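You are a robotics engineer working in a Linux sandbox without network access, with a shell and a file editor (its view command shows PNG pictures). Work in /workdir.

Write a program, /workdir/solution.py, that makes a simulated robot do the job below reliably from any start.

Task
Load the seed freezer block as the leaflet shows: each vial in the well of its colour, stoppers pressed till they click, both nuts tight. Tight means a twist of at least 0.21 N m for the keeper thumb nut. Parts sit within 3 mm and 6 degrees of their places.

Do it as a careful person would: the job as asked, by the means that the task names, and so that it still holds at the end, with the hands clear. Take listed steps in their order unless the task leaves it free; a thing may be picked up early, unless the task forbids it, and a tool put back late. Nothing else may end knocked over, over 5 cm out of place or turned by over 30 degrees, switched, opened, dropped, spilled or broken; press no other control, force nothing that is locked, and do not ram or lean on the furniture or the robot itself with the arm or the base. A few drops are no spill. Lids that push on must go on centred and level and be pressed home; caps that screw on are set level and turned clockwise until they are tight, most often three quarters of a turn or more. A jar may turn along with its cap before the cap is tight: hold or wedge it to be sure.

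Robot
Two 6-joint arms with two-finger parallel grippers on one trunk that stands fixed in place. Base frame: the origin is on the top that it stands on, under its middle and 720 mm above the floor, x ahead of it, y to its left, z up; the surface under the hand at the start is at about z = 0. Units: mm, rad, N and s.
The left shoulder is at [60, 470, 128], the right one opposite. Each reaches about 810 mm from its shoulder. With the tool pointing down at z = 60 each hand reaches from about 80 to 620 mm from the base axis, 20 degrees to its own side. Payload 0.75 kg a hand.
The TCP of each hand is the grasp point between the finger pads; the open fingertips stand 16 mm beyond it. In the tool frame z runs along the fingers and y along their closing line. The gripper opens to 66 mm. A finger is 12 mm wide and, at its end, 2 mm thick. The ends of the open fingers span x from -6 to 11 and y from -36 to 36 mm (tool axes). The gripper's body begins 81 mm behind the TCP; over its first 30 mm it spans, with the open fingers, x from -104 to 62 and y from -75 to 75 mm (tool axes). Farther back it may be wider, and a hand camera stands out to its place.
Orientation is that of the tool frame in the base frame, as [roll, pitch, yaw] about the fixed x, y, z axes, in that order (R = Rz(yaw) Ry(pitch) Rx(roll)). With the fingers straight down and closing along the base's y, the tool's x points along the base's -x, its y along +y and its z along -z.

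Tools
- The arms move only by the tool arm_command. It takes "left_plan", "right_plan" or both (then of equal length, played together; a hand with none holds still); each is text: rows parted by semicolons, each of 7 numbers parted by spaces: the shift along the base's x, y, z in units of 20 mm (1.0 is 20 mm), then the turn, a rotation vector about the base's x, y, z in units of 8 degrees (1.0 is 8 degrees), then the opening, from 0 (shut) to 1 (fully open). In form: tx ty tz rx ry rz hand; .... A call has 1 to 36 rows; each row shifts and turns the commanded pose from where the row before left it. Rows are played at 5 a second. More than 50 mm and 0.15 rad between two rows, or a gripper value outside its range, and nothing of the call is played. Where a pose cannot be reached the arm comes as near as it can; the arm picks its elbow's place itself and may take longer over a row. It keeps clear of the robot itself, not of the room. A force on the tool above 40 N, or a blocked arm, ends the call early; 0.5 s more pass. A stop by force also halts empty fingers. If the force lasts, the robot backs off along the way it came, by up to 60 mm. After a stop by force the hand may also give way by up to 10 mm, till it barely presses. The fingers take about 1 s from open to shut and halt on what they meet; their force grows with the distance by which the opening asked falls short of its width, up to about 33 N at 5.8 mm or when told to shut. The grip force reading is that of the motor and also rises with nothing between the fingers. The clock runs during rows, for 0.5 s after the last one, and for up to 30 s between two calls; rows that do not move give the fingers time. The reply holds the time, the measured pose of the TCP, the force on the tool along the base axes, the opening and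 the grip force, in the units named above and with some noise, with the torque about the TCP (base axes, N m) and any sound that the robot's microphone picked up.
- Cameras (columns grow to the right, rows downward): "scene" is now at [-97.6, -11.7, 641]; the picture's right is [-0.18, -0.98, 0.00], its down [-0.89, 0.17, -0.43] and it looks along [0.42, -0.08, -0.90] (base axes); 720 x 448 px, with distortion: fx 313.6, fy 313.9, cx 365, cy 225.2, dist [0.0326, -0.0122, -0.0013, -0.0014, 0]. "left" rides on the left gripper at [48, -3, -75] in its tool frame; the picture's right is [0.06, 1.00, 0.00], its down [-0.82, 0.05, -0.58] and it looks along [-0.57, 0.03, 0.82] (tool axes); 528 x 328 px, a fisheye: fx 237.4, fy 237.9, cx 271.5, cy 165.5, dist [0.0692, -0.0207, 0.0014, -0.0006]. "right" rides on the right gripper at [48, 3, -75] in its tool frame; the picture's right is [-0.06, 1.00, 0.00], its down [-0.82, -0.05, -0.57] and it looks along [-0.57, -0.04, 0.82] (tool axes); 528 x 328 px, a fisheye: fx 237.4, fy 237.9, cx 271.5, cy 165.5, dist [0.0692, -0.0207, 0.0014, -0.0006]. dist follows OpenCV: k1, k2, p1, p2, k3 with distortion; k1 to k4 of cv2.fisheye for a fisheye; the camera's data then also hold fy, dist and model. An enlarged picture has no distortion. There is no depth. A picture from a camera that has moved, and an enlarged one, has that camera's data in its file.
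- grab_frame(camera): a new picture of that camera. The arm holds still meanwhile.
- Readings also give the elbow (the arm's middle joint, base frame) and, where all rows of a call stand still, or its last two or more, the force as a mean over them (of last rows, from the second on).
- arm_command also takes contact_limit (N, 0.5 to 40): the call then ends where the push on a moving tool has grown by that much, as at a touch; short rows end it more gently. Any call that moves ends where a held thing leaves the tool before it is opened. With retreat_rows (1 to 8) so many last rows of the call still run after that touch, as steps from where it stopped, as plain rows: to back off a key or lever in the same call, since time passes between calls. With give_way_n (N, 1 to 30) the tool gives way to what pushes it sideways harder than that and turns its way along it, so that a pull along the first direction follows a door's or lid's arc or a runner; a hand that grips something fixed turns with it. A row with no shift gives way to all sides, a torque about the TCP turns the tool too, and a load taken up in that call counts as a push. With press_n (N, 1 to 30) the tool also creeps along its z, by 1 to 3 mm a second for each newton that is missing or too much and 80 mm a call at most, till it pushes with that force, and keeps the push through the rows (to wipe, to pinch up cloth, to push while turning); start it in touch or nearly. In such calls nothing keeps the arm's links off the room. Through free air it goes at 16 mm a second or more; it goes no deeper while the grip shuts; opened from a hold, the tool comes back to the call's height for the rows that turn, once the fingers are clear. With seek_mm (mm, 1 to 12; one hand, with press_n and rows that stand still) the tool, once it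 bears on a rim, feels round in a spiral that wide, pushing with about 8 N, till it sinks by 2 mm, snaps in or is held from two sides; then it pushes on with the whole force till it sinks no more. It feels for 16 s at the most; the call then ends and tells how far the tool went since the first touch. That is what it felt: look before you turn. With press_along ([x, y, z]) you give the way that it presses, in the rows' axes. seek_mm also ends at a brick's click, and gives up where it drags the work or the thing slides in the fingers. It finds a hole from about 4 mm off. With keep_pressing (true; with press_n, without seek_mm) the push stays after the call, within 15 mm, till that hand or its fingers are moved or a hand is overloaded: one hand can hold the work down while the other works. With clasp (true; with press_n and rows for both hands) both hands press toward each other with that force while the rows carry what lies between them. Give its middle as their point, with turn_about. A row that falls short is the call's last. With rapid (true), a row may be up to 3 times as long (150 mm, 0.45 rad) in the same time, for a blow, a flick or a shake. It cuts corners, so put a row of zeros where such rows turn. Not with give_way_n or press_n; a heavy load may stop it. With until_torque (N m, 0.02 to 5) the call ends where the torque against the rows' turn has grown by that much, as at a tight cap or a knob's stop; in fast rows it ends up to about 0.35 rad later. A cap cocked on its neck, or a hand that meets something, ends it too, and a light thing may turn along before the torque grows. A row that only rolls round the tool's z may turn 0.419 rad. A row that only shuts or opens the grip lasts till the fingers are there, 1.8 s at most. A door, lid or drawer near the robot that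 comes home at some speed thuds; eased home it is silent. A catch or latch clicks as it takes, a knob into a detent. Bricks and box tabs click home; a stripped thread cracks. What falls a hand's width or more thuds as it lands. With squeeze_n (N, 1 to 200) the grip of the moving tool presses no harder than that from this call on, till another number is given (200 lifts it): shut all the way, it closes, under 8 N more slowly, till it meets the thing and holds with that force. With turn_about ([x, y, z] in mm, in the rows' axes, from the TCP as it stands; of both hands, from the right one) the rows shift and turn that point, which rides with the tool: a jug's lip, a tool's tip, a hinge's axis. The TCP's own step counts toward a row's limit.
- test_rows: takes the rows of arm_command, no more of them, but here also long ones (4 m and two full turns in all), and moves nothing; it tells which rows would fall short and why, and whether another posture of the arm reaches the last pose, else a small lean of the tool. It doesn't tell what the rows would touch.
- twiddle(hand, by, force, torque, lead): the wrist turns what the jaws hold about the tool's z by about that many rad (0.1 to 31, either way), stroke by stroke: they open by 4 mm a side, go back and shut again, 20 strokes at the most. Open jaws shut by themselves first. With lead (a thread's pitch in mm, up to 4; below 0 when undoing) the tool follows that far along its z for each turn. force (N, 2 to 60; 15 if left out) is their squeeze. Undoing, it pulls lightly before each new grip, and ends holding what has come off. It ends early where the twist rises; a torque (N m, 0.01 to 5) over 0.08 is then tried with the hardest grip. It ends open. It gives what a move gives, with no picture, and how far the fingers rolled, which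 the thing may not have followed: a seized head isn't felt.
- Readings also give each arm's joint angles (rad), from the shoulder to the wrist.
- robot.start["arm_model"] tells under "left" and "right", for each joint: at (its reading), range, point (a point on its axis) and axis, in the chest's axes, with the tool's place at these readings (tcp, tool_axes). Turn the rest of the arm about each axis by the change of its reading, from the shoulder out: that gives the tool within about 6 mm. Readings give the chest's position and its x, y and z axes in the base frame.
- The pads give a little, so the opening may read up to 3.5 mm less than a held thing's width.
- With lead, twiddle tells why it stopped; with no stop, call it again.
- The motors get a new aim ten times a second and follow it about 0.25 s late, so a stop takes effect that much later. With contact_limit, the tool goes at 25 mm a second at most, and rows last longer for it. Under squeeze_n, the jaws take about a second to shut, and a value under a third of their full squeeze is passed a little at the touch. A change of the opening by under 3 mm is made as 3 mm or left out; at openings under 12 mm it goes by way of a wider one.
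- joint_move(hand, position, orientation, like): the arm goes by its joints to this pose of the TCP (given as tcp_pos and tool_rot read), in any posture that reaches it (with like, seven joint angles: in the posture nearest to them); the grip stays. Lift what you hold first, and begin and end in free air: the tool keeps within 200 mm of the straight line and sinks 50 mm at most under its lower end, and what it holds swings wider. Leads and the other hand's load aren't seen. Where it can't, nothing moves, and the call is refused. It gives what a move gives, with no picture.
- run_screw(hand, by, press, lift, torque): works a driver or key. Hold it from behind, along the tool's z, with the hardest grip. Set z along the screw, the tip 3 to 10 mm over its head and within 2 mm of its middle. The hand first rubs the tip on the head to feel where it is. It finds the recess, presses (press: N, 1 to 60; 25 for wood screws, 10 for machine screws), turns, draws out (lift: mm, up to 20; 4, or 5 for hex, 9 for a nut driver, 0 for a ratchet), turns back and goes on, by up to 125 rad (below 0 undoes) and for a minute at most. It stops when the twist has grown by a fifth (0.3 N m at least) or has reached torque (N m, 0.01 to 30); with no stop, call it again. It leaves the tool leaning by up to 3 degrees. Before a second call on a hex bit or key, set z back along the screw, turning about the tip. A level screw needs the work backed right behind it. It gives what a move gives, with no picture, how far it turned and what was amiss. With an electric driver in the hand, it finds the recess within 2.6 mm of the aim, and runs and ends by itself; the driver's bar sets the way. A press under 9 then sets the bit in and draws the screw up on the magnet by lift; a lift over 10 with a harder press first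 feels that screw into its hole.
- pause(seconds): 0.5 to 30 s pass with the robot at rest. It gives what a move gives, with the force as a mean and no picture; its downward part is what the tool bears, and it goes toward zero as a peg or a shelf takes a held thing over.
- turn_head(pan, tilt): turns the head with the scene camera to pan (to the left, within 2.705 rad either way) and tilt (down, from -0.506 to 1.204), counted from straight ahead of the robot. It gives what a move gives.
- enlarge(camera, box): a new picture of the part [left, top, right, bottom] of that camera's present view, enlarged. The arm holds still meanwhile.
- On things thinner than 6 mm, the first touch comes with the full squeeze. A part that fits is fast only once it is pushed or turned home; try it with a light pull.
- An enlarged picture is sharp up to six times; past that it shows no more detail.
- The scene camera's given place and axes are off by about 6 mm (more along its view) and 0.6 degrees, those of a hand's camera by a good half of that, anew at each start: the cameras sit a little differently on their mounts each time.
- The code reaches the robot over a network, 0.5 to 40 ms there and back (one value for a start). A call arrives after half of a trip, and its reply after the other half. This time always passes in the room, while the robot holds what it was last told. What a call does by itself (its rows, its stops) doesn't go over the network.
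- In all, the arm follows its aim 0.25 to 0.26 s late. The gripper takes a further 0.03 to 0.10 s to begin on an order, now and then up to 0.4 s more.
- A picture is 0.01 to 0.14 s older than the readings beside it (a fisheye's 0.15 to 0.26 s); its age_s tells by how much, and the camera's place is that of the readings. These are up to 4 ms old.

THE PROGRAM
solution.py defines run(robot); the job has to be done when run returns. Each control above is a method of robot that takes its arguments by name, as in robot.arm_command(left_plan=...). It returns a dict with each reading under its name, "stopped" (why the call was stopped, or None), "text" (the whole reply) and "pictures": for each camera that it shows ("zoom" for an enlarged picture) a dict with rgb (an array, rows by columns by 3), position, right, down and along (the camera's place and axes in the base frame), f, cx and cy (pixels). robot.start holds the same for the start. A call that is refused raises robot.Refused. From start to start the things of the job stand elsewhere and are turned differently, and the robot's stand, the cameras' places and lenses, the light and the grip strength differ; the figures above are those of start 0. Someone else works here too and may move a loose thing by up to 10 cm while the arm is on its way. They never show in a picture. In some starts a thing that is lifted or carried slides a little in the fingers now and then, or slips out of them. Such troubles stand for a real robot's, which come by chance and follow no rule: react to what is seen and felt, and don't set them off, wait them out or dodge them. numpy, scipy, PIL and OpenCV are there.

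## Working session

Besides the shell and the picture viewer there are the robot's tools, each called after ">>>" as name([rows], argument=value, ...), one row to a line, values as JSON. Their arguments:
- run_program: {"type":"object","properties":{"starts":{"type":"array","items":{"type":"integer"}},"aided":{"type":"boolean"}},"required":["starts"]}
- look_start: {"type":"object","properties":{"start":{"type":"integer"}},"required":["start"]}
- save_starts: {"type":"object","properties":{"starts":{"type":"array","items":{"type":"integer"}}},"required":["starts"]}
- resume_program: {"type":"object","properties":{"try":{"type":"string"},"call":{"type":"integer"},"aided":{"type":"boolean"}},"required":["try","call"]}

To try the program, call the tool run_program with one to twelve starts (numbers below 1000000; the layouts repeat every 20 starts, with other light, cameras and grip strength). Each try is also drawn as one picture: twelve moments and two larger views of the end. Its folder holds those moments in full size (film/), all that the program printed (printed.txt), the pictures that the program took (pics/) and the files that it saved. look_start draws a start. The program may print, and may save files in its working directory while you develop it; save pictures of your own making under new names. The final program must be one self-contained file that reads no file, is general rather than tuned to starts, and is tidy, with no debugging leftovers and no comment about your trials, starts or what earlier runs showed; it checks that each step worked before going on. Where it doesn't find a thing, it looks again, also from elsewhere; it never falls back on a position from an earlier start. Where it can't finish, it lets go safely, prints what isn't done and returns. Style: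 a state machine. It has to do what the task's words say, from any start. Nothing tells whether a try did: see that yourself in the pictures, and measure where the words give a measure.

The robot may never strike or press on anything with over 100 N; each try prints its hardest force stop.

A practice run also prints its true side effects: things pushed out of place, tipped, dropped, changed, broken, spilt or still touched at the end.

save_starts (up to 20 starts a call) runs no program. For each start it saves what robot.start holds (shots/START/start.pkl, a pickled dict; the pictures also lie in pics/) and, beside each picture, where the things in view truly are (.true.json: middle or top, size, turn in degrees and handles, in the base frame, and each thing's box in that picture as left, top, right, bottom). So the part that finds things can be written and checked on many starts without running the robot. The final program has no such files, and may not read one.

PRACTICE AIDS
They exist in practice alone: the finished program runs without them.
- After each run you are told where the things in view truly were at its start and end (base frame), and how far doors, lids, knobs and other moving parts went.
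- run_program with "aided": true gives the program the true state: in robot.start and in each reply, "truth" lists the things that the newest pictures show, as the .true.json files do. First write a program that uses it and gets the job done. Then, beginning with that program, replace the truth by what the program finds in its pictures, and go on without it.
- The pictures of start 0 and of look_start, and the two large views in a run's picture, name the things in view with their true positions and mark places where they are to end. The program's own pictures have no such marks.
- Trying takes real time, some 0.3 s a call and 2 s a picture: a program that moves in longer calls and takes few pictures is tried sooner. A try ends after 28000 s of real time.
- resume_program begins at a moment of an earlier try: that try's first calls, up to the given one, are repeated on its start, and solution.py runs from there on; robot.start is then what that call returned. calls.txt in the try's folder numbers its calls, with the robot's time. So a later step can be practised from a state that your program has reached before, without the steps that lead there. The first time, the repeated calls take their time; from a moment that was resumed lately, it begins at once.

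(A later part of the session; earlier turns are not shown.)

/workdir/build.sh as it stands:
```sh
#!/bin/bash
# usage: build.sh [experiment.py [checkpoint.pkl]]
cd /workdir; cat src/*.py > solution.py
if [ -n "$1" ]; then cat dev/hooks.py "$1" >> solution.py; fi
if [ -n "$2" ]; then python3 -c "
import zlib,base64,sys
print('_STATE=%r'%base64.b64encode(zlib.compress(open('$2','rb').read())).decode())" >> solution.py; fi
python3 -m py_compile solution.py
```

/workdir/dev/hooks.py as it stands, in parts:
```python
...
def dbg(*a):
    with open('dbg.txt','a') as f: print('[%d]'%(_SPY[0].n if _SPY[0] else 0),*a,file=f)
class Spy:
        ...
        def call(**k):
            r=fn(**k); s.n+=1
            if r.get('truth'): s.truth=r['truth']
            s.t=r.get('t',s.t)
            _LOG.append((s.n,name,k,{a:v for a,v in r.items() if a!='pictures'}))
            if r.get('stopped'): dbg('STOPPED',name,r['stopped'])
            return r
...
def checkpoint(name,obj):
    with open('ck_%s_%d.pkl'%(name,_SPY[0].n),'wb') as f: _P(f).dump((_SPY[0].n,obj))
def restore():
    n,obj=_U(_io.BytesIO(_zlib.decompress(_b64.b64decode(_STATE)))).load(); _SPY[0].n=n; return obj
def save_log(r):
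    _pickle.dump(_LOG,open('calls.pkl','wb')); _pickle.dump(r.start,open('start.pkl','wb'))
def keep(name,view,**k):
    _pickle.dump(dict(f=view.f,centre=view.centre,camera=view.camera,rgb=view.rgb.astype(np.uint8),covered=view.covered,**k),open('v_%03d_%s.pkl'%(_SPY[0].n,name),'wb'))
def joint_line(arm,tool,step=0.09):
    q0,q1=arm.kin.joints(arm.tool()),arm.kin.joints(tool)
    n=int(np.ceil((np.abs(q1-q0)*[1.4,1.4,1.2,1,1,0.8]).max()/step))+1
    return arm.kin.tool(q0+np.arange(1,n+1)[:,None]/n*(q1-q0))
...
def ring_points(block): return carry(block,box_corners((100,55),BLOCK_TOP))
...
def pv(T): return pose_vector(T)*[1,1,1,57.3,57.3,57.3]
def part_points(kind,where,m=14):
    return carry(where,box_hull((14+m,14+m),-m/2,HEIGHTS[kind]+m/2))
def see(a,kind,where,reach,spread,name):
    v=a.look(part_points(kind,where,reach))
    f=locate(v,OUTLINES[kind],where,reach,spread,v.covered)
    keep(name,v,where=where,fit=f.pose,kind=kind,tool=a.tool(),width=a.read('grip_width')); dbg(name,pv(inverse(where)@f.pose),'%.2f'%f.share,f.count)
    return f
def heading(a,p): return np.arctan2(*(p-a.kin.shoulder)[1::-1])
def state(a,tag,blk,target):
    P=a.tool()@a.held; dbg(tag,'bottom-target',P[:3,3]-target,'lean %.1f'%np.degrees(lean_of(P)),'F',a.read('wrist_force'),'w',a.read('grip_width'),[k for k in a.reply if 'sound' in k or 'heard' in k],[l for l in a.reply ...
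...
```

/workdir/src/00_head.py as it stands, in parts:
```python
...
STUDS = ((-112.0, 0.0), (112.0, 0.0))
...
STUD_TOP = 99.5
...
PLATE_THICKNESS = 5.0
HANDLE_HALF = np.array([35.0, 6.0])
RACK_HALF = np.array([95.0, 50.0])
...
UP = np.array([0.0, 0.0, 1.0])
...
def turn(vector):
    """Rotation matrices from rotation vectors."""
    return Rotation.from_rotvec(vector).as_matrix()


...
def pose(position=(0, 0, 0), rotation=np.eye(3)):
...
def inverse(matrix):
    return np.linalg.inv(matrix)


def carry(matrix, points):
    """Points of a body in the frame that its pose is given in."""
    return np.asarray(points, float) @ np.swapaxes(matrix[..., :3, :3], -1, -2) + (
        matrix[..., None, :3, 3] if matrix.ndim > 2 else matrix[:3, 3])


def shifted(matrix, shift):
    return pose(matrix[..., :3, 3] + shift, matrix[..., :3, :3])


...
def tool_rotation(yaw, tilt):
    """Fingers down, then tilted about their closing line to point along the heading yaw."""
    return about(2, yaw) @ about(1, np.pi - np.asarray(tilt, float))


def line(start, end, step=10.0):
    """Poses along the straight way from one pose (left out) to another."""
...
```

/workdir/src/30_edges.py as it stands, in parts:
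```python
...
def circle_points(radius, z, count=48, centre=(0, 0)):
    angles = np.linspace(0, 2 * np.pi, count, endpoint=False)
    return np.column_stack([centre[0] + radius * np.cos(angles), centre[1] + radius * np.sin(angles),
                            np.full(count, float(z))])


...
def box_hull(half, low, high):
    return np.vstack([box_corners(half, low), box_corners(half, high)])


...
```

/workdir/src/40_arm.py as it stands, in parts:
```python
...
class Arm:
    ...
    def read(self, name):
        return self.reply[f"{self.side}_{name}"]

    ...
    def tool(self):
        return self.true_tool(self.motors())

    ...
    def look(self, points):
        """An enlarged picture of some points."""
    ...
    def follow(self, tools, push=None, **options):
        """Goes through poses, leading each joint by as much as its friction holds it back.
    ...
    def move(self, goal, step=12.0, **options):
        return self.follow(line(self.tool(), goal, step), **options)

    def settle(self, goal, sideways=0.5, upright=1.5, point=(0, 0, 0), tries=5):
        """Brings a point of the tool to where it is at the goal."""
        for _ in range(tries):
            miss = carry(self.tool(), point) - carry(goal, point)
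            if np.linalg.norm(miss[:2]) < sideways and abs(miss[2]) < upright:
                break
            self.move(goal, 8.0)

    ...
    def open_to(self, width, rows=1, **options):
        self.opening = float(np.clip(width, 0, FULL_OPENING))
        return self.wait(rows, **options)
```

```bash
cd /workdir && cat src/30_edges.py
```

```text
# ---------------------------------------------------------------- fitting outlines to pictures
#
# An outline is an array of edge points, one a row: place (3), direction along the edge (3)
# and the colour step to expect across it (3, all zero where any step will do). The step is
# counted from the right of the edge's direction to its left, as the camera sees it.

def edges(points, tangents, step=(0, 0, 0)):
    points = np.asarray(points, float)
    return np.hstack([points, np.broadcast_to(tangents, points.shape), np.broadcast_to(step, points.shape)])


def circle_points(radius, z, count=48, centre=(0, 0)):
    angles = np.linspace(0, 2 * np.pi, count, endpoint=False)
    return np.column_stack([centre[0] + radius * np.cos(angles), centre[1] + radius * np.sin(angles),
                            np.full(count, float(z))])


def circle_edges(radius, z, count=48, centre=(0, 0), step=(0, 0, 0)):
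    """A level circle; the step leads from its outside to its inside."""
    return edges(circle_points(radius, z, count, centre), np.cross(UP, circle_points(1, 0, count)), step)


def straight_edges(start, end, count, step=(0, 0, 0)):
    start, end = np.asarray(start, float), np.asarray(end, float)
    return edges(start + np.linspace(0.06, 0.94, count)[:, None] * (end - start), unit(end - start), step)


def near_arc(radius, z, eye, step=(0, 0, 0), count=64):
    """The part of a cylinder's girth that faces the eye."""
    arc = circle_edges(radius, z, count, step=step)
    return arc[arc[:, :2] @ eye[:2] > radius * (radius + 0.12 * np.linalg.norm(eye[:2]))]


def flanks(radius, low, high, eye, count, step=(0, 0, 0)):
    """The two sides of a cylinder as the eye sees them; the step leads into the cylinder."""
    spread = np.arccos(min(1.0, radius / (np.linalg.norm(eye[:2]) + 1e-9)))
    bearing = np.arctan2(eye[1], eye[0])
    right, left = (radius * np.array([np.cos(bearing + s), np.sin(bearing + s)]) for s in (spread, -spread))
    return np.vstack([straight_edges([*right, low], [*right, high], count, step),
                      straight_edges([*left, high], [*left, low], count, step)])


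def colour_step(name):
    """The direction in which the colour changes from something grey to a printed colour."""
    colour = np.array(PRINTED[name], float)
    return unit(colour - colour.mean())


def block_outline(eye):
    rings = [circle_edges(RING_RADIUS, BLOCK_TOP, 48, centre, colour_step(name) if name != "white" else (0, 0, 0))
             for name, centre in WELLS.items()]
    return np.vstack(rings)


def vial_outline(eye):
    low, high = LABEL_SPAN
    return np.vstack([near_arc(12.1, low, eye), circle_edges(12.1, high, 48), flanks(12.1, low, high, eye, 20)])


def cartridge_outline(eye):
    top = HEIGHTS["cartridge"]
    return np.vstack([near_arc(12, 0.5, eye), circle_edges(12, top - 1, 48), flanks(12, 2, top - 2, eye, 28)])


def stopper_outline(eye):
    radius, low, high = SHAPES["stopper"][1]
    return np.vstack([circle_edges(radius, high - 0.4, 80), near_arc(radius, low, eye, count=80),
                      flanks(radius, low, high - 1, eye, 5)])


def nut_outline(eye):
    radius, low, high = SHAPES["nut"][1]
    return np.vstack([circle_edges(radius - 0.2, high, 72), near_arc(radius, low, eye, count=72),
                      circle_edges(3.5, high, 28, step=-unit(np.ones(3))), flanks(radius, low, high, eye, 5)])


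def box_corners(half, z):
    return np.array([[half[0], half[1], z], [-half[0], half[1], z], [-half[0], -half[1], z], [half[0], -half[1], z]])


def box_hull(half, low, high):
    return np.vstack([box_corners(half, low), box_corners(half, high)])


def box_outline(half, low, high, eye, spacing, step=(0, 0, 0)):
    """The silhouette's level edges of a box seen from above; the step leads into the box."""
    top, parts = box_corners(half, high), []
    for start, end in zip(top, np.roll(top, -1, 0)):
        faces_eye = np.cross(end - start, UP) @ (eye - start) > 0
        drop = (high - low) * faces_eye * UP
        parts.append(straight_edges(start - drop, end - drop, int(np.linalg.norm(end - start) / spacing) + 2, step))
    return np.vstack(parts)


def plate_outline(eye):
    darker = -unit(np.ones(3))
    handle = box_outline(HANDLE_HALF, PLATE_THICKNESS, HEIGHTS["plate"], eye, 2.0, darker)
    holes = [circle_edges(3.75, PLATE_THICKNESS, 16, centre) for centre in STUDS]
    return np.vstack([box_outline(PLATE_HALF, PLATE_THICKNESS, PLATE_THICKNESS, eye, 4.0), handle, *holes])


OUTLINES = {"vial": vial_outline, "cartridge": cartridge_outline, "stopper": stopper_outline,
            "nut": nut_outline, "plate": plate_outline}


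def hulls_of(kind, where):
    """Convex bodies that a part is made of."""
    if kind == "plate":
        return [carry(where, box_hull(HANDLE_HALF, PLATE_THICKNESS, HEIGHTS["plate"]))]
    return [carry(where, np.vstack([circle_points(radius, low, 16), circle_points(radius, high, 16)]))
            for radius, low, high in SHAPES[kind]]


@dataclass
class Fit:
    """The pose of a body as a picture shows it."""
    pose: np.ndarray
    information: np.ndarray     # of a small pose in the body's axes, from the picture alone
    share: float                # of the edge points in sight, those that were found
    count: int


def outline_in_view(view, outline, where):
    """An outline's points at a pose: the rows, their pixels and the normals (to the left) there."""
    rows = outline(carry(inverse(where), view.eye))
    pixels = view.pixels(carry(where, rows[:, :3]))
    along = unit(view.pixels(carry(where, rows[:, :3] + 0.1 * rows[:, 3:6])) - pixels)
    return rows, pixels, np.column_stack([along[:, 1], -along[:, 0]])


def step_strength(before, after, expected):
    """How strongly the colour changes, against the brightness, and in the expected way if given."""
    change = (after - before) / (0.5 * (before + after).mean(-1, keepdims=True) + 25)
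    signed = (change * expected).sum(-1)
    return np.where(np.abs(expected).sum(-1) > 0, 1.3 * signed, np.linalg.norm(change, axis=-1))


def search_outline(view, outline, where, shifts, covered, blur):
    """The best of some shifts (base axes) of a body, by the edges under its outline."""
    rows, pixels, normals = outline_in_view(view, outline, where)
    keep = slice(None, None, max(1, len(rows) // 120))
    rows, normals = rows[keep], normals[keep]
    pixels = view.pixels(carry(where, rows[:, :3]) + shifts[:, None])
    image = cv2.GaussianBlur(view.rgb, (0, 0), max(0.5, 0.6 * blur))
    gap = max(1.5, blur) * normals
    strength = step_strength(sample(image, pixels - gap), sample(image, pixels + gap), rows[:, 6:])
    shown = view.shows(pixels, covered)
    scores = (np.clip(strength, -0.05, 0.3) * shown).sum(1) / (shown.sum(1) + 0.15 * len(rows))
    return shifted(where, shifts[scores.argmax()])


def find_edges(view, pixels, normals, expected, reach):
    """For each edge point, how far along its normal the picture has an edge, and how clear it is."""
    offsets = np.arange(-np.ceil(reach) - 2, np.ceil(reach) + 2.1, 0.5)
    spots = pixels[:, None] + offsets[:, None] * normals[:, None]
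    along = 1.2 * normals[:, None, ::-1] * [1, -1]
    profile = sum(sample(view.rgb, spots + k * along) for k in (-1, 0, 1)) / 3
    level = profile.mean(-1, keepdims=True).mean(1, keepdims=True) + 25
    change = (profile[:, 4:] - profile[:, :-4]) / level
    strength = np.where(np.abs(expected).sum(-1)[:, None] > 0, 1.3 * (change * expected[:, None]).sum(-1),
                        np.linalg.norm(change, axis=-1))
    offsets = offsets[2:-2]
    peak = (strength[:, 1:-1] >= strength[:, :-2]) & (strength[:, 1:-1] > strength[:, 2:])
    merit = np.sqrt(np.maximum(strength[:, 1:-1], 0)) * peak * np.exp(-0.5 * (offsets[1:-1] / reach) ** 2)
    best, every = merit.argmax(1) + 1, np.arange(len(pixels))
    left, top, right = (strength[every, best + k] for k in (-1, 0, 1))
    finer = np.clip(0.5 * (left - right) / np.minimum(left - 2 * top + right, -1e-6), -0.5, 0.5)
    return offsets[best] + 0.5 * finer, top * peak[every, best - 1]


def fit_outline(view, outline, where, spread, covered, reach, faintest=0.035):
    """Refines a body's pose. The spread is its uncertainty beforehand (shift and turn, body axes)."""
    prior, first = np.diag(1 / np.asarray(spread, float) ** 2), where
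    fit = Fit(where, np.zeros((6, 6)), 0.0, 0)
    for span in np.maximum(reach * np.array([1, 0.7, 0.45, 0.3, 0.2, 0, 0]), 1.5):
        rows, pixels, normals = outline_in_view(view, outline, where)
        shown = view.shows(pixels, covered)
        if shown.sum() < 12:
            return Fit(where, np.zeros((6, 6)), 0.0, 0)
        rows, pixels, normals = rows[shown], pixels[shown], normals[shown]
        offsets, strength = find_edges(view, pixels, normals, rows[:, 6:], span)
        nudges = small_pose(np.diag([0.1, 0.1, 0.1, 1e-3, 1e-3, 1e-3]))
        moved = view.pixels(carry(where @ nudges, rows[:, :3])) - pixels
        slopes = (moved * normals).sum(-1).T / [0.1, 0.1, 0.1, 1e-3, 1e-3, 1e-3]
        noise = max(0.5, 0.3 * span)
        away, change = pose_vector(inverse(first) @ where), np.zeros(6)
        for _ in range(5):
            misses = offsets - slopes @ change
            weights = (strength > faintest) / (1 + (misses / noise) ** 2) / (2.5 * noise) ** 2
            information = slopes.T @ (weights[:, None] * slopes)
            change = np.linalg.solve(information + prior, slopes.T @ (weights * offsets) - prior @ away)
        where = where @ small_pose(change)
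        scale = view.f / np.linalg.norm(where[:3, 3] - view.eye)
        found = (strength > faintest) & (np.abs(misses) < max(1.0, 0.35 * scale))
        fit = Fit(where, information, found.mean(), int(found.sum()))
    return fit


def shift_grid(reach, step, axes):
    """A round grid of shifts in the plane of two directions."""
    ticks = np.arange(-np.floor(reach / step), np.floor(reach / step) + 1) * step
    grid = np.stack(np.meshgrid(ticks, ticks), -1).reshape(-1, 2)
    return grid[np.linalg.norm(grid, axis=1) <= reach] @ np.asarray(axes, float)


def locate(view, outline, where, reach, spread, covered, axes=np.eye(3)[:2]):
    """Finds a body up to reach from where it is expected, and fits it there."""
    scale = view.f / np.linalg.norm(where[:3, 3] - view.eye)
    step = max(0.7, reach / 14)
    where = search_outline(view, outline, where, shift_grid(reach, step, axes), covered, 0.8 * step * scale)
    return fit_outline(view, outline, where, spread, covered, max(3.0, 1.6 * step * scale))
```

```bash
cd /workdir && cat src/40_arm.py src/45_calib.py
```

```text
# ---------------------------------------------------------------- the arms

FULL_OPENING = 66.0

# The joints are springs with dry friction, which grows with the weight that they bear.
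STIFFNESS = np.array([150.0, 140.0, 215.0, 40.0, 90.0, 18.0])    # N m / rad
FRICTION = np.array([0.38, 1.2, 1.3, 0.085, 0.33, 0.04])          # N m
FRICTION_SHARE = np.array([0.0, 0.15, 0.0, 0.0, 0.0, 0.0])
UNDERRATED = np.array([0.0, 0.08, 0.0, 0.0, 0.0, 0.0])           # of the weight, what shows in the readings
SAG = np.array([0.0, 0.0028, 0.0016, 0.0, 0.0, 0.0])             # rad / N m of weight


def finger_hulls(width):
    """The corners of the two fingers, in the tool's axes."""
    sections = ((16.0, -4.0, 9.0, 2.5), (-42.0, -18.0, 22.0, 27.0), (-70.0, -18.0, 22.0, 27.0))
    return [np.array([(x, side * (width / 2 + y), z) for z, back, front, thick in sections
                      for x in (back, front) for y in (0, thick)]) for side in (-1, 1)]


class Arm:
    """Moves one arm by its true tool pose, which is the reading corrected by the calibration."""

    # Calibration: joint offsets (6), give of the joints under their load (6), camera mount (6).
    USUAL = np.r_[np.zeros(9), 0.004, 0.0055, np.zeros(7)]
    SPREAD = np.array([0.012, 0.012, 0.015, 0.035, 0.035, 0.035,
                       1e-5, 0.001, 0.002, 0.004, 0.004, 1e-5,
                       2.5, 2.5, 2.5, 0.006, 0.006, 0.006])

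    def __init__(self, robot, side):
        self.robot, self.side, self.reply = robot, side, robot.start
        self.kin = Kinematics(robot.start["arm_model"][side], robot.start["chest position"])
        self.lens = robot.start["pictures"][side]
        self.mount = inverse(self.reading()) @ camera_pose(self.lens)
        self.errors = self.USUAL.copy()
        self.opening = self.read("grip_width")
        self.feel_aim()

    # readings

    def read(self, name):
        return self.reply[f"{self.side}_{name}"]

    def reading(self):
        return pose(self.read("tcp_pos"), Rotation.from_euler("xyz", self.read("tool_rot")).as_matrix())

    def motors(self):
        return self.kin.joints(self.reading())

    def motor_torques(self):
        """What the motors give beyond holding the arm's weight."""
        q = self.motors()
        wrist = self.kin.links(q)[1]
        return (UNDERRATED * self.kin.weight_torques(q) - self.kin.axes(q)[0] @ self.read("torque")
                - self.kin.torques(q, wrist, np.array(self.read("wrist_force"))))

    # calibration

    def joint_errors(self, q, errors):
        return errors[:6] + errors[6:12] * self.kin.weight_torques(q)

    def true_tool(self, motors):
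        return self.kin.tool(motors + self.joint_errors(motors, self.errors))

    def true_camera(self, motors, errors):
        return self.kin.tool(motors + self.joint_errors(motors, errors)) @ self.mount @ small_pose(errors[12:])

    def camera_mount(self):
        return self.mount @ small_pose(self.errors[12:])

    def tool(self):
        return self.true_tool(self.motors())

    def motors_for(self, tool):
        q = self.kin.joints(tool)
        return q - self.joint_errors(q - self.joint_errors(q, self.errors), self.errors)

    # pictures

    def look(self, points):
        """An enlarged picture of some points."""
        tool = self.tool()
        camera = tool @ self.camera_mount()
        box = box_around(self.lens, carry(inverse(camera), points))
        view = View(self.robot.enlarge(camera=self.side, box=box)["pictures"]["zoom"], camera)
        view.covered = view.outline([carry(tool, hull) for hull in finger_hulls(self.read("grip_width"))], 3)
        return view

    # motion

    def call(self, control, **arguments):
        self.reply = getattr(self.robot, control)(**arguments)
        return self.reply["stopped"]

    def friction(self, q):
        return FRICTION + FRICTION_SHARE * np.abs(self.kin.weight_torques(q))

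    def command(self, q, torques):
        """The commanded joint angles with which the motors give these torques at these angles."""
        return q + torques / STIFFNESS - SAG * self.kin.weight_torques(q)

    def drag(self):
        """The part of the springs' torques that friction can bear."""
        q = self.motors()
        return np.clip((self.aim - self.command(q, 0)) * STIFFNESS, -self.friction(q), self.friction(q))

    def feel_aim(self):
        """Tells the command from the motors' torques, after the robot has set it by itself."""
        self.aim = self.command(self.motors(), self.motor_torques())

    def play(self, commands, **options):
        """Plays commanded joint angles, one set a row. Returns why it was stopped, if it was."""
        rows, last = [], self.kin.tool(self.aim)
        for tool in self.kin.tool(np.array(commands)):
            step = np.r_[tool[:3, 3] - last[:3, 3], turn_vector(tool[:3, :3] @ last[:3, :3].T)]
            parts = int(max(np.linalg.norm(step[:3]) / 49, np.linalg.norm(step[3:]) / 0.145)) + 1
            row = np.r_[step[:3] / parts / 20, np.degrees(step[3:]) / parts / 8, self.opening / FULL_OPENING]
            rows += [" ".join(f"{v:.5f}" for v in row)] * parts
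            last = tool
        for first in range(0, len(rows), 36):
            stopped = self.call("arm_command", **{f"{self.side}_plan": "; ".join(rows[first:first + 36])}, **options)
            if stopped:
                self.feel_aim()
                return stopped
        self.aim = np.array(commands[-1])
        return None

    def follow(self, tools, push=None, **options):
        """Goes through poses, leading each joint by as much as its friction holds it back.

        Without push the way is free. With it, the tool may bear on something, with these
        forces (one for all poses, or one for each).
        """
        tools, q, drag, commands = np.array(tools), self.motors(), self.drag(), []
        forces = np.broadcast_to(0.0 if push is None else push, (len(tools), 3))
        for goal, tool, force in zip(self.motors_for(tools), tools, forces):
            drag = np.clip(drag + 8 * STIFFNESS * (goal - q), -self.friction(goal), self.friction(goal))
            commands.append(self.command(goal, drag + self.kin.torques(goal, tool[:3, 3], force)))
            q = goal
        stopped = self.play(commands + commands[-1:], **options)
        if push is None and not stopped:
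            self.aim = self.command(self.motors(), self.drag())
        return stopped

    def move(self, goal, step=12.0, **options):
        return self.follow(line(self.tool(), goal, step), **options)

    def settle(self, goal, sideways=0.5, upright=1.5, point=(0, 0, 0), tries=5):
        """Brings a point of the tool to where it is at the goal."""
        for _ in range(tries):
            miss = carry(self.tool(), point) - carry(goal, point)
            if np.linalg.norm(miss[:2]) < sideways and abs(miss[2]) < upright:
                break
            self.move(goal, 8.0)

    def wait(self, rows=1, **options):
        """Keeps the command, while the fingers go to their opening."""
        plan = "; ".join([f"0 0 0 0 0 0 {self.opening / FULL_OPENING:.4f}"] * rows)
        return self.call("arm_command", **{f"{self.side}_plan": plan}, **options)

    def open_to(self, width, rows=1, **options):
        self.opening = float(np.clip(width, 0, FULL_OPENING))
        return self.wait(rows, **options)


class Calibration:
    """Fits the arms' errors, the scene camera's pose and the block's pose to all views of the rings."""

    SCENE_SPREAD = np.array([5.0, 5.0, 7.0, 0.009, 0.009, 0.009])
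    SLOP = np.diag(np.array([0.35, 0.35, 0.35, 0.002, 0.002, 0.002]) ** 2)

    def __init__(self, arms):
        self.arms = list(arms)
        self.scene_error = np.zeros(6)
        self.block_places = []      # x, y and yaw; one more whenever the block turns out to have moved
        self.sightings = {source: [] for source in (*self.arms, "scene")}

    @property
    def block(self):
        return flat_pose(*self.block_places[-1])

    def new_block_place(self, where):
        self.block_places.append(np.array([where[0, 3], where[1, 3], yaw_of(where)]))

    def add(self, source, told, view, fit):
        """A sighting of the block. Told are an arm's motor angles, or the scene camera's given pose."""
        spread = np.linalg.inv(fit.information + 1e-4 * np.eye(6)) + self.SLOP
        self.sightings[source].append((told, inverse(view.camera) @ fit.pose, len(self.block_places) - 1,
                                       np.linalg.inv(np.linalg.cholesky(spread))))

    def misses(self, source, errors, places):
        if not self.sightings[source]:
            return np.zeros((0, 6))
        told, seen, place, whiten = (np.array(column) for column in zip(*self.sightings[source]))
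        cameras = told @ small_pose(errors) if source == "scene" else source.true_camera(told, errors)
        x, y, yaw = places[place].T
        blocks = pose(np.column_stack([x, y, 0 * x]), about(2, yaw))
        return (whiten @ pose_vector(inverse(blocks) @ cameras @ seen)[..., None])[..., 0]

    def solve(self):
        sources = [*self.arms, "scene"]
        values = np.concatenate([*(arm.errors for arm in self.arms), self.scene_error, *self.block_places])
        usual = np.concatenate([*(arm.USUAL for arm in self.arms), np.zeros(6), *self.block_places])
        spread = np.concatenate([*(arm.SPREAD for arm in self.arms), self.SCENE_SPREAD,
                                 np.tile([200.0, 200.0, 2.0], len(self.block_places))])

        def all_misses(v):
            *errors, places = np.split(v, [18, 36, 42])
            return np.vstack([self.misses(s, e, places.reshape(-1, 3)) for s, e in zip(sources, errors)])

        for _ in range(3):
            misses = all_misses(values)
            weights = np.repeat(1 / np.sqrt(1 + (misses ** 2).sum(1) / 30), 6)
            slopes = np.column_stack([(all_misses(values + 1e-3 * step) - misses).ravel() / 1e-3 * weights
                                      for step in np.diag(spread)])
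            values = values - spread * np.linalg.solve(
                slopes.T @ slopes + np.eye(len(values)), slopes.T @ (misses.ravel() * weights) + (values - usual) / spread)
        self.arms[0].errors, self.arms[1].errors, self.scene_error, places = np.split(values, [18, 36, 42])
        self.block_places = list(places.reshape(-1, 3))


def calibration_poses(arm, block, count):
    """Poses above the studs' height from which the hand camera sees the rings, chosen to tell the most."""
    random = np.random.default_rng(0)
    centre, n = block[:3, 3] + BLOCK_TOP * UP, 3000
    places = centre + np.column_stack([random.uniform(-220, 220, (n, 2)), random.uniform(120, 190, n)])
    heading = np.arctan2(*(places - arm.kin.shoulder)[:, 1::-1].T)
    rotations = (about(2, heading) @ about(0, random.uniform(-0.25, 0.25, n))
                 @ about(1, np.pi - random.uniform(-0.15, 0.45, n)) @ about(2, random.uniform(-2.4, 2.4, n)))
    tools = pose(places, rotations)
    q = arm.kin.joints(tools)
    rings = carry(block, [(*well, BLOCK_TOP) for well in WELLS.values()])
    local = carry(inverse(tools @ arm.mount), rings)
    pixels = lens_pixels(arm.lens, local) / arm.lens["rgb"].shape[1::-1]
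    distance = np.linalg.norm(local.mean(1), axis=1)
    good = ((arm.kin.slack(q) > 0.05) & (q[:, 2] > 0.7) & (np.abs(pixels[..., 0] - 0.5) < 0.3).all(1)
            & (pixels[..., 1] > 0.03).all(1) & (pixels[..., 1] < 0.62).all(1) & (distance < 330)
            & (places[:, 0] < 480) & (np.hypot(*places[:, :2].T) > 185))
    q, tools, distance = q[good], tools[good], distance[good]
    cameras = arm.true_camera(q, arm.USUAL)
    slopes = np.stack([pose_vector(inverse(block) @ arm.true_camera(q, arm.USUAL + 1e-3 * step) @ inverse(cameras) @ block)
                       for step in np.diag(arm.SPREAD)], -1) / 1e-3
    slopes /= np.array([0.4, 0.4, 0.5, 0.005, 0.005, 0.003])[:, None] * (distance / 200)[:, None, None] ** 2
    gains, known, chosen = np.swapaxes(slopes, 1, 2) @ slopes, np.eye(len(arm.SPREAD)), []
    for _ in range(min(count, len(q))):
        chosen.append(np.linalg.slogdet(known + gains)[1].argmax())
        known = known + gains[chosen[-1]]
    return tools[sorted(chosen, key=lambda i: q[i, 5])]
```

```bash
cd /workdir && cat dev/hooks.py dev/e7.py dev/show.py dev/lib.py; ls runs runs/017_start1; tail -5 runs/017_start1/calls.txt
```

```text
# ---- development only
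import pickle as _pickle, time as _time, base64 as _b64, zlib as _zlib, io as _io
np.set_printoptions(precision=2, suppress=True, linewidth=170)
_LOG=[]; _SPY=[None]; _STATE=None
def dbg(*a):
    with open('dbg.txt','a') as f: print('[%d]'%(_SPY[0].n if _SPY[0] else 0),*a,file=f)
class Spy:
    def __init__(s,r): s._r=r; s.start=r.start; s.Refused=r.Refused; s.n=0; s.truth=r.start.get('truth'); s.t=0; _SPY[0]=s
    def __getattr__(s,name):
        fn=getattr(s._r,name)
        def call(**k):
            r=fn(**k); s.n+=1
            if r.get('truth'): s.truth=r['truth']
            s.t=r.get('t',s.t)
            _LOG.append((s.n,name,k,{a:v for a,v in r.items() if a!='pictures'}))
            if r.get('stopped'): dbg('STOPPED',name,r['stopped'])
            return r
        return call
class _P(_pickle.Pickler):
    def persistent_id(s,o):
        if isinstance(o,Spy): return 'robot'
        if isinstance(o,type) and o.__name__ in globals() and globals()[o.__name__] is o and o.__module__==Spy.__module__: return 'class '+o.__name__
    def reducer_override(s,o):
        if type(o).__module__==Spy.__module__ and not isinstance(o,(type,Spy)) and hasattr(o,'__dict__') and not callable(o): return (_new,(type(o).__name__,),o.__dict__)
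        return NotImplemented
def _new(name): return object.__new__(globals()[name])
class _P(_pickle.Pickler):
    def persistent_id(s,o):
        if isinstance(o,Spy): return 'robot'
        if o is _new: return 'new'
        if isinstance(o,np.ndarray) and o.dtype==np.uint8 and o.ndim==3: return ('img',o.shape)
    def reducer_override(s,o):
        if type(o).__name__ in globals() and globals()[type(o).__name__] is type(o) and type(o).__module__==Spy.__module__: return (_new,(type(o).__name__,),o.__dict__)
        return NotImplemented
class _U(_pickle.Unpickler):
    def persistent_load(s,i): return _SPY[0] if i=='robot' else _new if i=='new' else np.zeros(i[1],np.uint8)
def checkpoint(name,obj):
    with open('ck_%s_%d.pkl'%(name,_SPY[0].n),'wb') as f: _P(f).dump((_SPY[0].n,obj))
def restore():
    n,obj=_U(_io.BytesIO(_zlib.decompress(_b64.b64decode(_STATE)))).load(); _SPY[0].n=n; return obj
def save_log(r):
    _pickle.dump(_LOG,open('calls.pkl','wb')); _pickle.dump(r.start,open('start.pkl','wb'))
def keep(name,view,**k):
    _pickle.dump(dict(f=view.f,centre=view.centre,camera=view.camera,rgb=view.rgb.astype(np.uint8),covered=view.covered,**k),open('v_%03d_%s.pkl'%(_SPY[0].n,name),'wb'))
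def joint_line(arm,tool,step=0.09):
    q0,q1=arm.kin.joints(arm.tool()),arm.kin.joints(tool)
    n=int(np.ceil((np.abs(q1-q0)*[1.4,1.4,1.2,1,1,0.8]).max()/step))+1
    return arm.kin.tool(q0+np.arange(1,n+1)[:,None]/n*(q1-q0))
def park(arm):
    return arm.follow(joint_line(arm,pose((290,arm.kin.shoulder[1],230),tool_rotation(0,0))))
def true_block(robot):
    b=[t for t in robot.truth if 'block' in t['name']][0]; return flat_pose(*b['centre'][:2],np.radians(b['yaw']))
def ring_points(block): return carry(block,box_corners((100,55),BLOCK_TOP))
def sight(arm,cal,reach=30):
    v=arm.look(ring_points(cal.block))
    f=locate(v,block_outline,cal.block,reach,[10,10,10,.07,.07,.07],v.covered)
    f=fit_outline(v,block_outline,f.pose,[10,10,10,.07,.07,.07],v.covered,4)
    return v,f
def pv(T): return pose_vector(T)*[1,1,1,57.3,57.3,57.3]
def part_points(kind,where,m=14):
    return carry(where,box_hull((14+m,14+m),-m/2,HEIGHTS[kind]+m/2))
def see(a,kind,where,reach,spread,name):
    v=a.look(part_points(kind,where,reach))
    f=locate(v,OUTLINES[kind],where,reach,spread,v.covered)
    keep(name,v,where=where,fit=f.pose,kind=kind,tool=a.tool(),width=a.read('grip_width')); dbg(name,pv(inverse(where)@f.pose),'%.2f'%f.share,f.count)
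    return f
def heading(a,p): return np.arctan2(*(p-a.kin.shoulder)[1::-1])
def state(a,tag,blk,target):
    P=a.tool()@a.held; dbg(tag,'bottom-target',P[:3,3]-target,'lean %.1f'%np.degrees(lean_of(P)),'F',a.read('wrist_force'),'w',a.read('grip_width'),[k for k in a.reply if 'sound' in k or 'heard' in k],[l for l in a.reply['text'].split('\n') if not l.startswith(('left','right','chest','head','t:'))])
def plate_points(W): return carry(W,box_hull(PLATE_HALF+6,0,23))
def seep(a,W,reach,spread,name,pts=None):
    v=a.look(plate_points(W) if pts is None else pts)
    f=locate(v,plate_outline,W,reach,spread,v.covered); f=fit_outline(v,plate_outline,f.pose,spread,v.covered,4)
    keep(name,v,where=W,fit=f.pose,kind='plate',tool=a.tool(),width=a.read('grip_width')); dbg(name,pv(inverse(W)@f.pose),'%.2f'%f.share,f.count)
    return v,f
def run(robot):
    robot=Spy(robot); arms,cal,T0=restore(); a=arms[1]
    a.move(shifted(a.tool(),70*UP),25); a.open_to(40)
    W=flat_pose(431,-99,np.radians(89)); G=pose((0,0,24),tool_rotation(0,0.2))
    a.follow(joint_line(a,shifted(W@G,130*UP))); v,f=seep(a,W,10,[10,10,2,.01,.01,.03],'plate_high'); W=flat_pose(*f.pose[:2,3],yaw_of(f.pose))
    a.move(shifted(W@G,50*UP),20)
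    for k in range(8):
        a.wait(1); a.look(plate_points(W)); t=[t for t in robot.truth if 'plate' in t['name']][0]; dbg(robot.t,t['centre'],t['yaw'])
    W=flat_pose(*t['centre'][:2],np.radians(t['yaw']))
    a.move(shifted(W@G,50*UP),20); v,f=seep(a,W,5,[5,5,2,.01,.01,.03],'plate_hover'); W=flat_pose(*f.pose[:2,3],yaw_of(f.pose),f.pose[2,3])
    a.move(shifted(W@G,5*UP)); a.settle(W@G,.8,1.2); a.open_to(0,2); dbg('shut',a.read('grip_width'),a.read('grip_force'))
    v,f=seep(a,W,4,[3,3,2,.01,.01,.03],'plate_shut'); a.held=inverse(a.tool())@f.pose
    a.move(shifted(a.tool(),125*UP),15); v,f=seep(a,a.tool()@a.held,4,[2,2,2,.03,.05,.03],'plate_held'); a.held=inverse(a.tool())@f.pose
    dbg('held',pv(G@a.held)); 
    blk=cal.block; flip=pose(rotation=about(2,np.pi))
    def goal(z,off=(0,0),yaw=0): return blk@flip@flat_pose(*off,yaw,z)@inverse(a.held)
    a.follow(joint_line(a,goal(130),.05)); a.move(goal(108))
    v,f=seep(a,a.tool()@a.held,3,[2,2,2,.03,.05,.03],'plate_over'); a.held=inverse(a.tool())@f.pose
    cov=v.covered|v.outline(hulls_of('plate',f.pose)+hulls_of('vial',blk@pose((23,-24,20))),4)
    g=locate(v,block_outline,blk,5,[3,3,3,.02,.02,.02],cov); dbg('blk',pv(inverse(blk)@g.pose),g.share,g.count); keep('rings',v,fit=g.pose,kind='block',marks=[carry(g.pose,circle_points(r,z,20,s)) for s in STUDS for r,z in((2.1,99.5),(6,84.5))])
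    blk=flat_pose(*g.pose[:2,3],yaw_of(g.pose),g.pose[2,3])
    checkpoint('plate',(arms,cal,T0,blk))
    def st(tag):
        P=inverse(blk@flip)@a.tool()@a.held; dbg(tag,pv(P),'F',a.read('wrist_force'),a.read('torque'),a.reply.get('heard'))
    for off,yw in (((0,0),0),):
        a.move(goal(107,off,yw)); a.settle(goal(103.5,off,yw),.5,1.5); st('above %s %s'%(off,yw))
        a.follow(line(a.tool(),goal(93,off,yw),3),push=(0,0,0)); st('   down')
    a.follow(line(a.tool(),goal(83,off,yw),3),push=(0,0,-1)); st('   home')
    seep(a,a.tool()@a.held,3,[2,2,2,.03,.05,.03],'plate_home')
    a.open_to(34); a.move(shifted(a.tool(),50*UP),10); seep(a,blk@flip@pose((0,0,84.5)),3,[2,2,2,.03,.05,.03],'plate_left')
    park(a)
    checkpoint('plated',(arms,cal,T0))
    save_log(robot)
exec(open('/workdir/dev/lib.py').read())
def loadview(f):
    d=pickle.load(open(f,'rb')); v=object.__new__(View); v.rgb=d['rgb'].astype(np.float32); v.f=d['f']; v.centre=d['centre']; v.camera=d['camera']; v.covered=d['covered']; v.size=np.array(v.rgb.shape[1::-1]); return v,d
def overlay(f,size=400):
    v,d=loadview(f); k=size/v.size[0]; img=cv2.resize(d['rgb'],None,fx=k,fy=k,interpolation=cv2.INTER_AREA if k<1 else cv2.INTER_CUBIC)
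    img=(255*(img/255.)**.7).astype(np.uint8)
    cs,_=cv2.findContours(cv2.resize(v.covered,img.shape[1::-1],interpolation=cv2.INTER_NEAREST),cv2.RETR_LIST,cv2.CHAIN_APPROX_SIMPLE); cv2.drawContours(img,cs,-1,(255,255,0),1)
    if 'fit' in d:
        o=OUTLINES.get(d['kind'],block_outline); rows,px,n=outline_in_view(v,o,d['fit']); draw(v,carry(d['fit'],rows[:,:3]),img,(255,0,0),k)
    for P in d.get('marks',[]): draw(v,P,img,(0,255,255),k)
    cv2.putText(img,f.split('/')[-1][2:-4],(3,14),0,.45,(255,255,255),1)
    return img
if __name__=='__main__':
    size,cols=int(sys.argv[1]),int(sys.argv[2])
    save('a',sheet([overlay(f,size) for f in sys.argv[3:]],cols))
import sys,pickle,glob,json
exec(''.join(open(f).read() for f in sorted(glob.glob('/workdir/src/*.py'))))
np.set_printoptions(precision=2, suppress=True, linewidth=190)
class R: pass
def load(run):
    r=R(); r.start=pickle.load(open(run+'/start.pkl','rb')); return r,pickle.load(open(run+'/calls.pkl','rb'))
def picture(path):
    p=json.load(open(path.replace('.png','.json'))); p['rgb']=cv2.imread(path)[...,::-1].copy(); return p
def draw(view,pts,img,col=(255,0,0),k=1):
    for u in view.pixels(pts): cv2.circle(img,tuple(int(x) for x in ((u+.5)*k-.5)*16),8,col,-1,cv2.LINE_AA,4)
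def save(name,img): cv2.imwrite('/workdir/tmp/'+name+'.png',np.clip(img,0,255).astype(np.uint8)[...,::-1])
def sheet(imgs,cols):
    h=max(i.shape[0] for i in imgs); w=max(i.shape[1] for i in imgs); rows=(len(imgs)+cols-1)//cols
    S=np.zeros((h*rows,w*cols,3),np.uint8)
    for n,i in enumerate(imgs): S[n//cols*h:n//cols*h+i.shape[0],n%cols*w:n%cols*w+i.shape[1]]=np.clip(i,0,255)
    return S
runs:
002_start1
003_start2
004_start2
005_start13
005_start17
006_start2
006_start6
007_start2
008_start2
009_start1
009_start15
009_start8
010_start1
011_start1
012_start1
013_start1
014_start1
015_start1
016_start1
017_start1

runs/017_start1:
calls.pkl
calls.txt
ck_plate_176.pkl
ck_plated_186.pkl
dbg.txt
film
film.png
pics
printed.txt
solution.py
start.pkl
v_146_plate_high.pkl
v_165_plate_hover.pkl
v_171_plate_shut.pkl
v_173_plate_held.pkl
v_176_plate_over.pkl
v_176_rings.pkl
v_182_plate_home.pkl
v_185_plate_left.pkl
182 232.0 s enlarge
183 233.3 s arm_command
184 235.1 s arm_command
185 235.1 s enlarge
186 239.7 s arm_command
```

```bash
cd /workdir && cat dev/e3.py dev/e5.py dev/e6.py
```

```text
def run(robot):
    robot=Spy(robot); arms=[Arm(robot,s) for s in('left','right')]; cal=Calibration(arms)
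    cal.new_block_place(true_block(robot)); T0=robot.truth
    for a in arms: park(a)
    for a in arms:
        for T in calibration_poses(a,cal.block,8):
            st=a.follow(joint_line(a,T)); miss=a.tool()[:3,3]-T[:3,3]
            v,f=sight(a,cal)
            dbg(a.side,st,'miss',miss,'blk',pv(inverse(cal.block)@f.pose),'%.2f'%f.share,f.count)
            if f.share>.6: cal.add(a,a.motors(),v,f); cal.solve()
        park(a); dbg(a.errors*([57]*6+[1000]*6+[1]*3+[57]*3))
    checkpoint('cal',(arms,cal,T0))
    a=arms[1]
    for r in (540,560,575,585,595,585,575,560,540):
        G=pose(a.kin.shoulder*[1,1,0]+[r,0,100],tool_rotation(0,0)); st=a.move(G,20)
        dbg(r,st,a.tool()[:3,3]-G[:3,3],a.motors(),a.read('wrist_force'),a.motor_torques())
    rng=np.random.default_rng(0)
    for i in range(6):
        G=pose(a.kin.shoulder*[1,1,0]+[520,0,100]+rng.normal(size=3)*8,tool_rotation(0,0))
        for k in range(3): a.move(G,8); dbg(i,a.tool()[:3,3]-G[:3,3])
    save_log(robot)
def state(a,tag,blk,target):
    P=a.tool()@a.held; dbg(tag,'bottom-target',P[:3,3]-target,'lean %.1f'%np.degrees(lean_of(P)),'F',a.read('wrist_force'),'w',a.read('grip_width'),[k for k in a.reply if 'sound' in k or 'heard' in k],[l for l in a.reply['text'].split('\n') if not l.startswith(('left','right','chest','head','t:'))])
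def run(robot):
    robot=Spy(robot); arms,cal,T0=restore()
    a=arms[0]; blk=cal.block
    seat=carry(blk,(*WELLS['yellow'],BLOCK_TOP)); R=tool_rotation(heading(a,seat),0)
    def goal(p,a):
        R0=tool_rotation(heading(a,seat),0); ax=R0@a.held[:3,2]; R1=turn(np.cross(ax,UP))@R0
        return pose(p-R1@a.held[:3,3],R1)
    a.follow(joint_line(a,goal(seat+100*UP,a))); a.move(goal(seat+15*UP,a))
    v=a.look(np.vstack([ring_points(blk),part_points('vial',a.tool()@a.held,3)]))
    cov=v.covered|v.outline(hulls_of('vial',a.tool()@a.held@pose((0,0,0)))+[carry(a.tool()@a.held,circle_points(13,62,16))],4)
    f=locate(v,block_outline,blk,5,[3,3,3,.02,.02,.02],cov); dbg('blk',pv(inverse(blk)@f.pose),f.share,f.count); blk=f.pose
    keep('hover',v,fit=f.pose,kind='block')
    g=locate(v,vial_outline,a.tool()@a.held,3,[3,3,3,.05,.05,.001],v.covered); dbg('held in wide',pv(inverse(a.tool()@a.held)@g.pose),g.share)
    seat=carry(blk,(*WELLS['yellow'],BLOCK_TOP))
    for off in ((0,0),(1,0),(0,1.6),(-2.2,0),(0,-3),(0,0)):
        o=np.r_[off,0]
        a.move(goal(seat+o+8*UP,a)); a.settle(goal(seat+o+4*UP,a),.5,1.5,a.held[:3,3]); state(a,'above %s'%(off,),blk,seat)
        a.follow(line(a.tool(),goal(seat+o-10*UP,a),3),push=(0,0,0)); state(a,'   down',blk,seat)
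    a.follow(line(a.tool(),goal(seat-22*UP,a),4),push=(0,0,-2)); state(a,'   home',blk,seat)
    see(a,'vial',a.tool()@a.held,3,[3,3,3,.05,.05,.001],'vial_home')
    a.open_to(34); state(a,'   open',blk,seat)
    a.move(shifted(a.tool(),40*UP),8); see(a,'vial',pose(seat-20*UP),3,[3,3,3,.05,.05,.001],'vial_left')
    a.move(shifted(a.tool(),90*UP),25); park(a)
    a=arms[1]; blk=cal.block; seat=carry(blk,(*WELLS['yellow'],WELL_FLOOR+62))
    a.follow(joint_line(a,goal(seat+70*UP,a))); a.move(goal(seat+15*UP,a))
    v=a.look(np.vstack([ring_points(blk),part_points('stopper',a.tool()@a.held,3)]))
    cov=v.covered|v.outline(hulls_of('stopper',a.tool()@a.held)+hulls_of('vial',pose(seat-62*UP)),4)
    f=locate(v,block_outline,blk,5,[3,3,3,.02,.02,.02],cov); dbg('blk',pv(inverse(blk)@f.pose),f.share,f.count); blk=f.pose
    keep('hover',v,fit=f.pose,kind='block'); seat=carry(blk,(*WELLS['yellow'],WELL_FLOOR+62))
    checkpoint('stop',(arms,cal,T0,seat))
    for off in ((0,0),(1,0),(0,1.6),(-2.2,0),(0,-3),(0,0)):
        o=np.r_[off,0]
        a.move(goal(seat+o+8*UP,a)); a.settle(goal(seat+o+4*UP,a),.5,1.5,a.held[:3,3]); state(a,'above %s'%(off,),blk,seat)
        a.follow(line(a.tool(),goal(seat+o-9*UP,a),3),push=(0,0,0)); state(a,'   down',blk,seat)
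    for F in (3,6,9,12,15,18,21,24,27):
        a.follow([goal(seat-9*UP,a)]*2,push=(0,0,-F)); state(a,'push %d'%F,blk,seat)
    a.follow([a.tool()]*2,push=(0,0,0)); state(a,'relax',blk,seat)
    see(a,'stopper',a.tool()@a.held,3,[3,3,3,.05,.05,.001],'stopper_home')
    a.open_to(36); a.move(shifted(a.tool(),40*UP),8); see(a,'stopper',pose(seat-9*UP),3,[3,3,3,.05,.05,.001],'stopper_left')
    save_log(robot)
def run(robot):
    robot=Spy(robot); arms,cal,T0,seat=restore(); a=arms[1]; blk=None
    def goal(p,a):
        R0=tool_rotation(heading(a,seat),0); ax=R0@a.held[:3,2]; R1=turn(np.cross(ax,UP))@R0
        return pose(p-R1@a.held[:3,3],R1)
    a.settle(goal(seat+4*UP,a),.8,1.5,a.held[:3,3]); state(a,'above',blk,seat)
    for z in (-2,-4,-6,-8,-9):
        a.follow(line(a.tool(),goal(seat+z*UP,a),3),push=(0,0,0)); state(a,'   down %d'%z,blk,seat)
    for F in (2,4,6,9,12,15,18,21,24,27,30):
        a.follow([goal(seat-9*UP,a)]*2,push=(0,0,-F)); state(a,'push %d'%F,blk,seat)
    dbg(a.reply.keys())
    a.follow([a.tool()]*2,push=(0,0,0)); state(a,'relax',blk,seat)
    see(a,'stopper',a.tool()@a.held,3,[3,3,3,.05,.05,.001],'stopper_home')
    a.open_to(36); a.move(shifted(a.tool(),40*UP),8); see(a,'stopper',pose(seat-9*UP),3,[3,3,3,.05,.05,.001],'stopper_left')
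    checkpoint('pressed',(arms,cal,T0))
    save_log(robot)
```

View /workdir/start0/pics/000_scene.png

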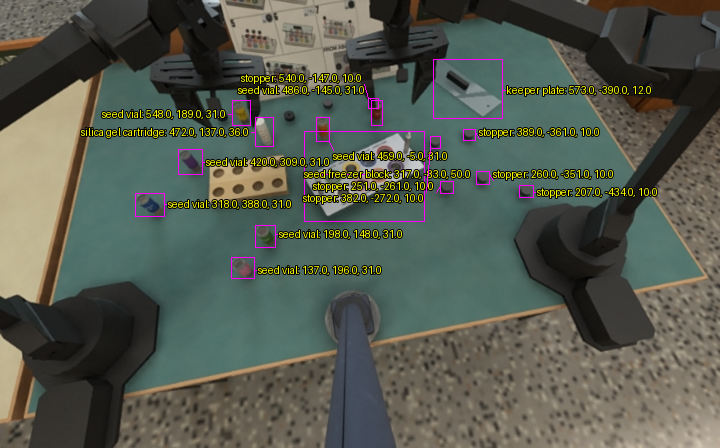

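```bash
cd /workdir && sed -i 's/HANDLE_HALF = np.array(\[35.0, 6.0\])/HANDLE_HALF = np.array([35.0, 7.0])/' src/00_head.py && cat > dev/e8.py <<'EOF'
def run(robot):
    robot=Spy(robot); arms,cal,T0=restore(); a=arms[0]; blk=cal.block
    a.open_to(50)
    W=pose((397,211,0)); R=tool_rotation(heading(a,W[:3,3]),0)
    a.follow(joint_line(a,pose(W[:3,3]+130*UP,R))); f=see(a,'nut',W,20,[10,10,1,.001,.001,.001],'nut_high'); W=pose(f.pose[:3,3]*[1,1,0])
    a.move(pose(W[:3,3]+60*UP,R),20); f=see(a,'nut',W,4,[4,4,2,.001,.001,.001],'nut_hover'); W=pose(f.pose[:3,3]*[1,1,0])
    a.move(pose(W[:3,3]+35*UP,R),20); f=see(a,'nut',W,4,[4,4,2,.001,.001,.001],'nut_low'); W=pose(f.pose[:3,3]*[1,1,0])
    G=pose(W[:3,3]+20*UP,R); a.move(shifted(G,3*UP)); a.settle(G,.8,1.0); f=see(a,'nut',W,4,[4,4,2,.001,.001,.001],'nut_at')
    a.open_to(0,2); dbg('shut',a.read('grip_width'),a.read('grip_force'))
    f=see(a,'nut',W,4,[3,3,2,.01,.01,.001],'nut_shut'); a.held=inverse(a.tool())@f.pose
    a.move(shifted(a.tool(),130*UP),20); f=see(a,'nut',a.tool()@a.held,3,[2,2,2,.03,.03,.001],'nut_held'); a.held=inverse(a.tool())@f.pose
    dbg('held',pv(a.held))
    seat=carry(blk,(*STUDS[0],STUD_TOP)); dbg(seat)
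    def goal(p,a):
        R0=tool_rotation(heading(a,seat),0); ax=R0@a.held[:3,2]; R1=turn(np.cross(ax,UP))@R0
        return pose(p-R1@a.held[:3,3],R1)
    a.follow(joint_line(a,goal(seat+40*UP,a)))
    for h in (40,15,6):
        a.move(goal(seat+h*UP,a)); 
        v=a.look(np.vstack([carry(pose(seat),box_hull((20,20),-20,0)),part_points('nut',a.tool()@a.held,3)]))
        keep('stud%d'%h,v,fit=a.tool()@a.held,kind='nut',marks=[carry(blk,circle_points(r,z,20,STUDS[0])) for r,z in((2.1,99.5),(3,89.5))])
    v=a.look(ring_points(blk)); keep('rings',v,fit=blk,kind='block')
    checkpoint('nut',(arms,cal,T0,seat))
    a.settle(goal(seat+3*UP,a),.5,1.5,a.held[:3,3]); state(a,'above',blk,seat)
    for z in (0,-2,-4,-6):
        a.follow(line(a.tool(),goal(seat+z*UP,a),3),push=(0,0,0)); state(a,'   down %d'%z,blk,seat)
    see(a,'nut',a.tool()@a.held,3,[2,2,2,.03,.03,.001],'nut_on')
    checkpoint('nuton',(arms,cal,T0,seat))
    for k in range(3):
        a.call('twiddle',hand='left',by=20,lead=1.0,torque=0.3); dbg(a.reply['text'],a.reply.keys()); dbg([t for t in robot.truth if 'nut' in t['name']])
        see(a,'nut',pose(seat-5*UP),6,[2,2,5,.03,.03,.001],'nut_tw')
    save_log(robot)
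EOF
./build.sh dev/e8.py runs/017_start1/ck_plated_186.pkl && echo ok
```

```text
ok
```

>>> resume_program(try="017_start1", call=186, aided=true)

```text
start 1: the program ran to its end; ended at 475 s after 37 calls; force stops 0; side effects: freezer keeper is still touched; picture: runs/018_start1/film.png
truly, at the start (base frame, mm): seed freezer block middle [292.0, 41.0, 50.0], turned -79.0 degrees; seed vial middle [66.0, 309.0, 31.0], turned 163.0 degrees; seed vial middle [466.0, 238.0, 31.0], turned 131.0 degrees; seed vial middle [383.0, 329.0, 31.0], turned 84.0 degrees; seed vial middle [433.0, 141.0, 31.0], turned -2.0 degrees; seed vial middle [143.0, 160.0, 31.0], turned -109.0 degrees; seed vial middle [445.0, 187.0, 31.0], turned 68.0 degrees; seed vial middle [264.0, 487.0, 31.0], turned 171.0 degrees; silica gel cartridge middle [429.0, 66.0, 36.0], turned -144.0 degrees; keeper plate middle [431.0, -99.0, 12.0], turned 89.0 degrees; stopper middle [118.0, 72.0, 10.0], turned -9.0 degrees; stopper middle [289.0, -370.0, 10.0], turned 23.0 degrees; stopper middle [23.0, -311.0, 10.0], turned -18.0 degrees; stopper middle [289.0, -204.0, 10.0], turned -128.0 degrees; stopper middle [292.0, -307.0, 10.0], turned -174.0 degrees; stopper middle [129.0, -205.0, 10.0], turned 106.0 degrees
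truly, at the end (base frame, mm): seed freezer block middle [291.0, 41.0, 50.0], turned -79.0 degrees; seed vial middle [66.0, 309.0, 31.0], turned 163.0 degrees; seed vial middle [466.0, 238.0, 31.0], turned 131.0 degrees; seed vial middle [273.0, 13.0, 41.0], turned 43.0 degrees; seed vial middle [433.0, 141.0, 31.0], turned -2.0 degrees; seed vial middle [143.0, 160.0, 31.0], turned -109.0 degrees; seed vial middle [445.0, 187.0, 31.0], turned 68.0 degrees; seed vial middle [264.0, 487.0, 31.0], turned 171.0 degrees; silica gel cartridge middle [429.0, 66.0, 36.0], turned -144.0 degrees; keeper plate middle [291.0, 40.0, 96.0], turned 101.0 degrees; stopper middle [118.0, 72.0, 10.0], turned -9.0 degrees; stopper middle [289.0, -370.0, 10.0], turned 23.0 degrees; stopper middle [23.0, -311.0, 10.0], turned -18.0 degrees; stopper middle [273.0, 13.0, 74.0], turned -109.0 degrees; stopper middle [292.0, -307.0, 10.0], turned -174.0 degrees; stopper middle [129.0, -205.0, 10.0], turned 106.0 degrees
```

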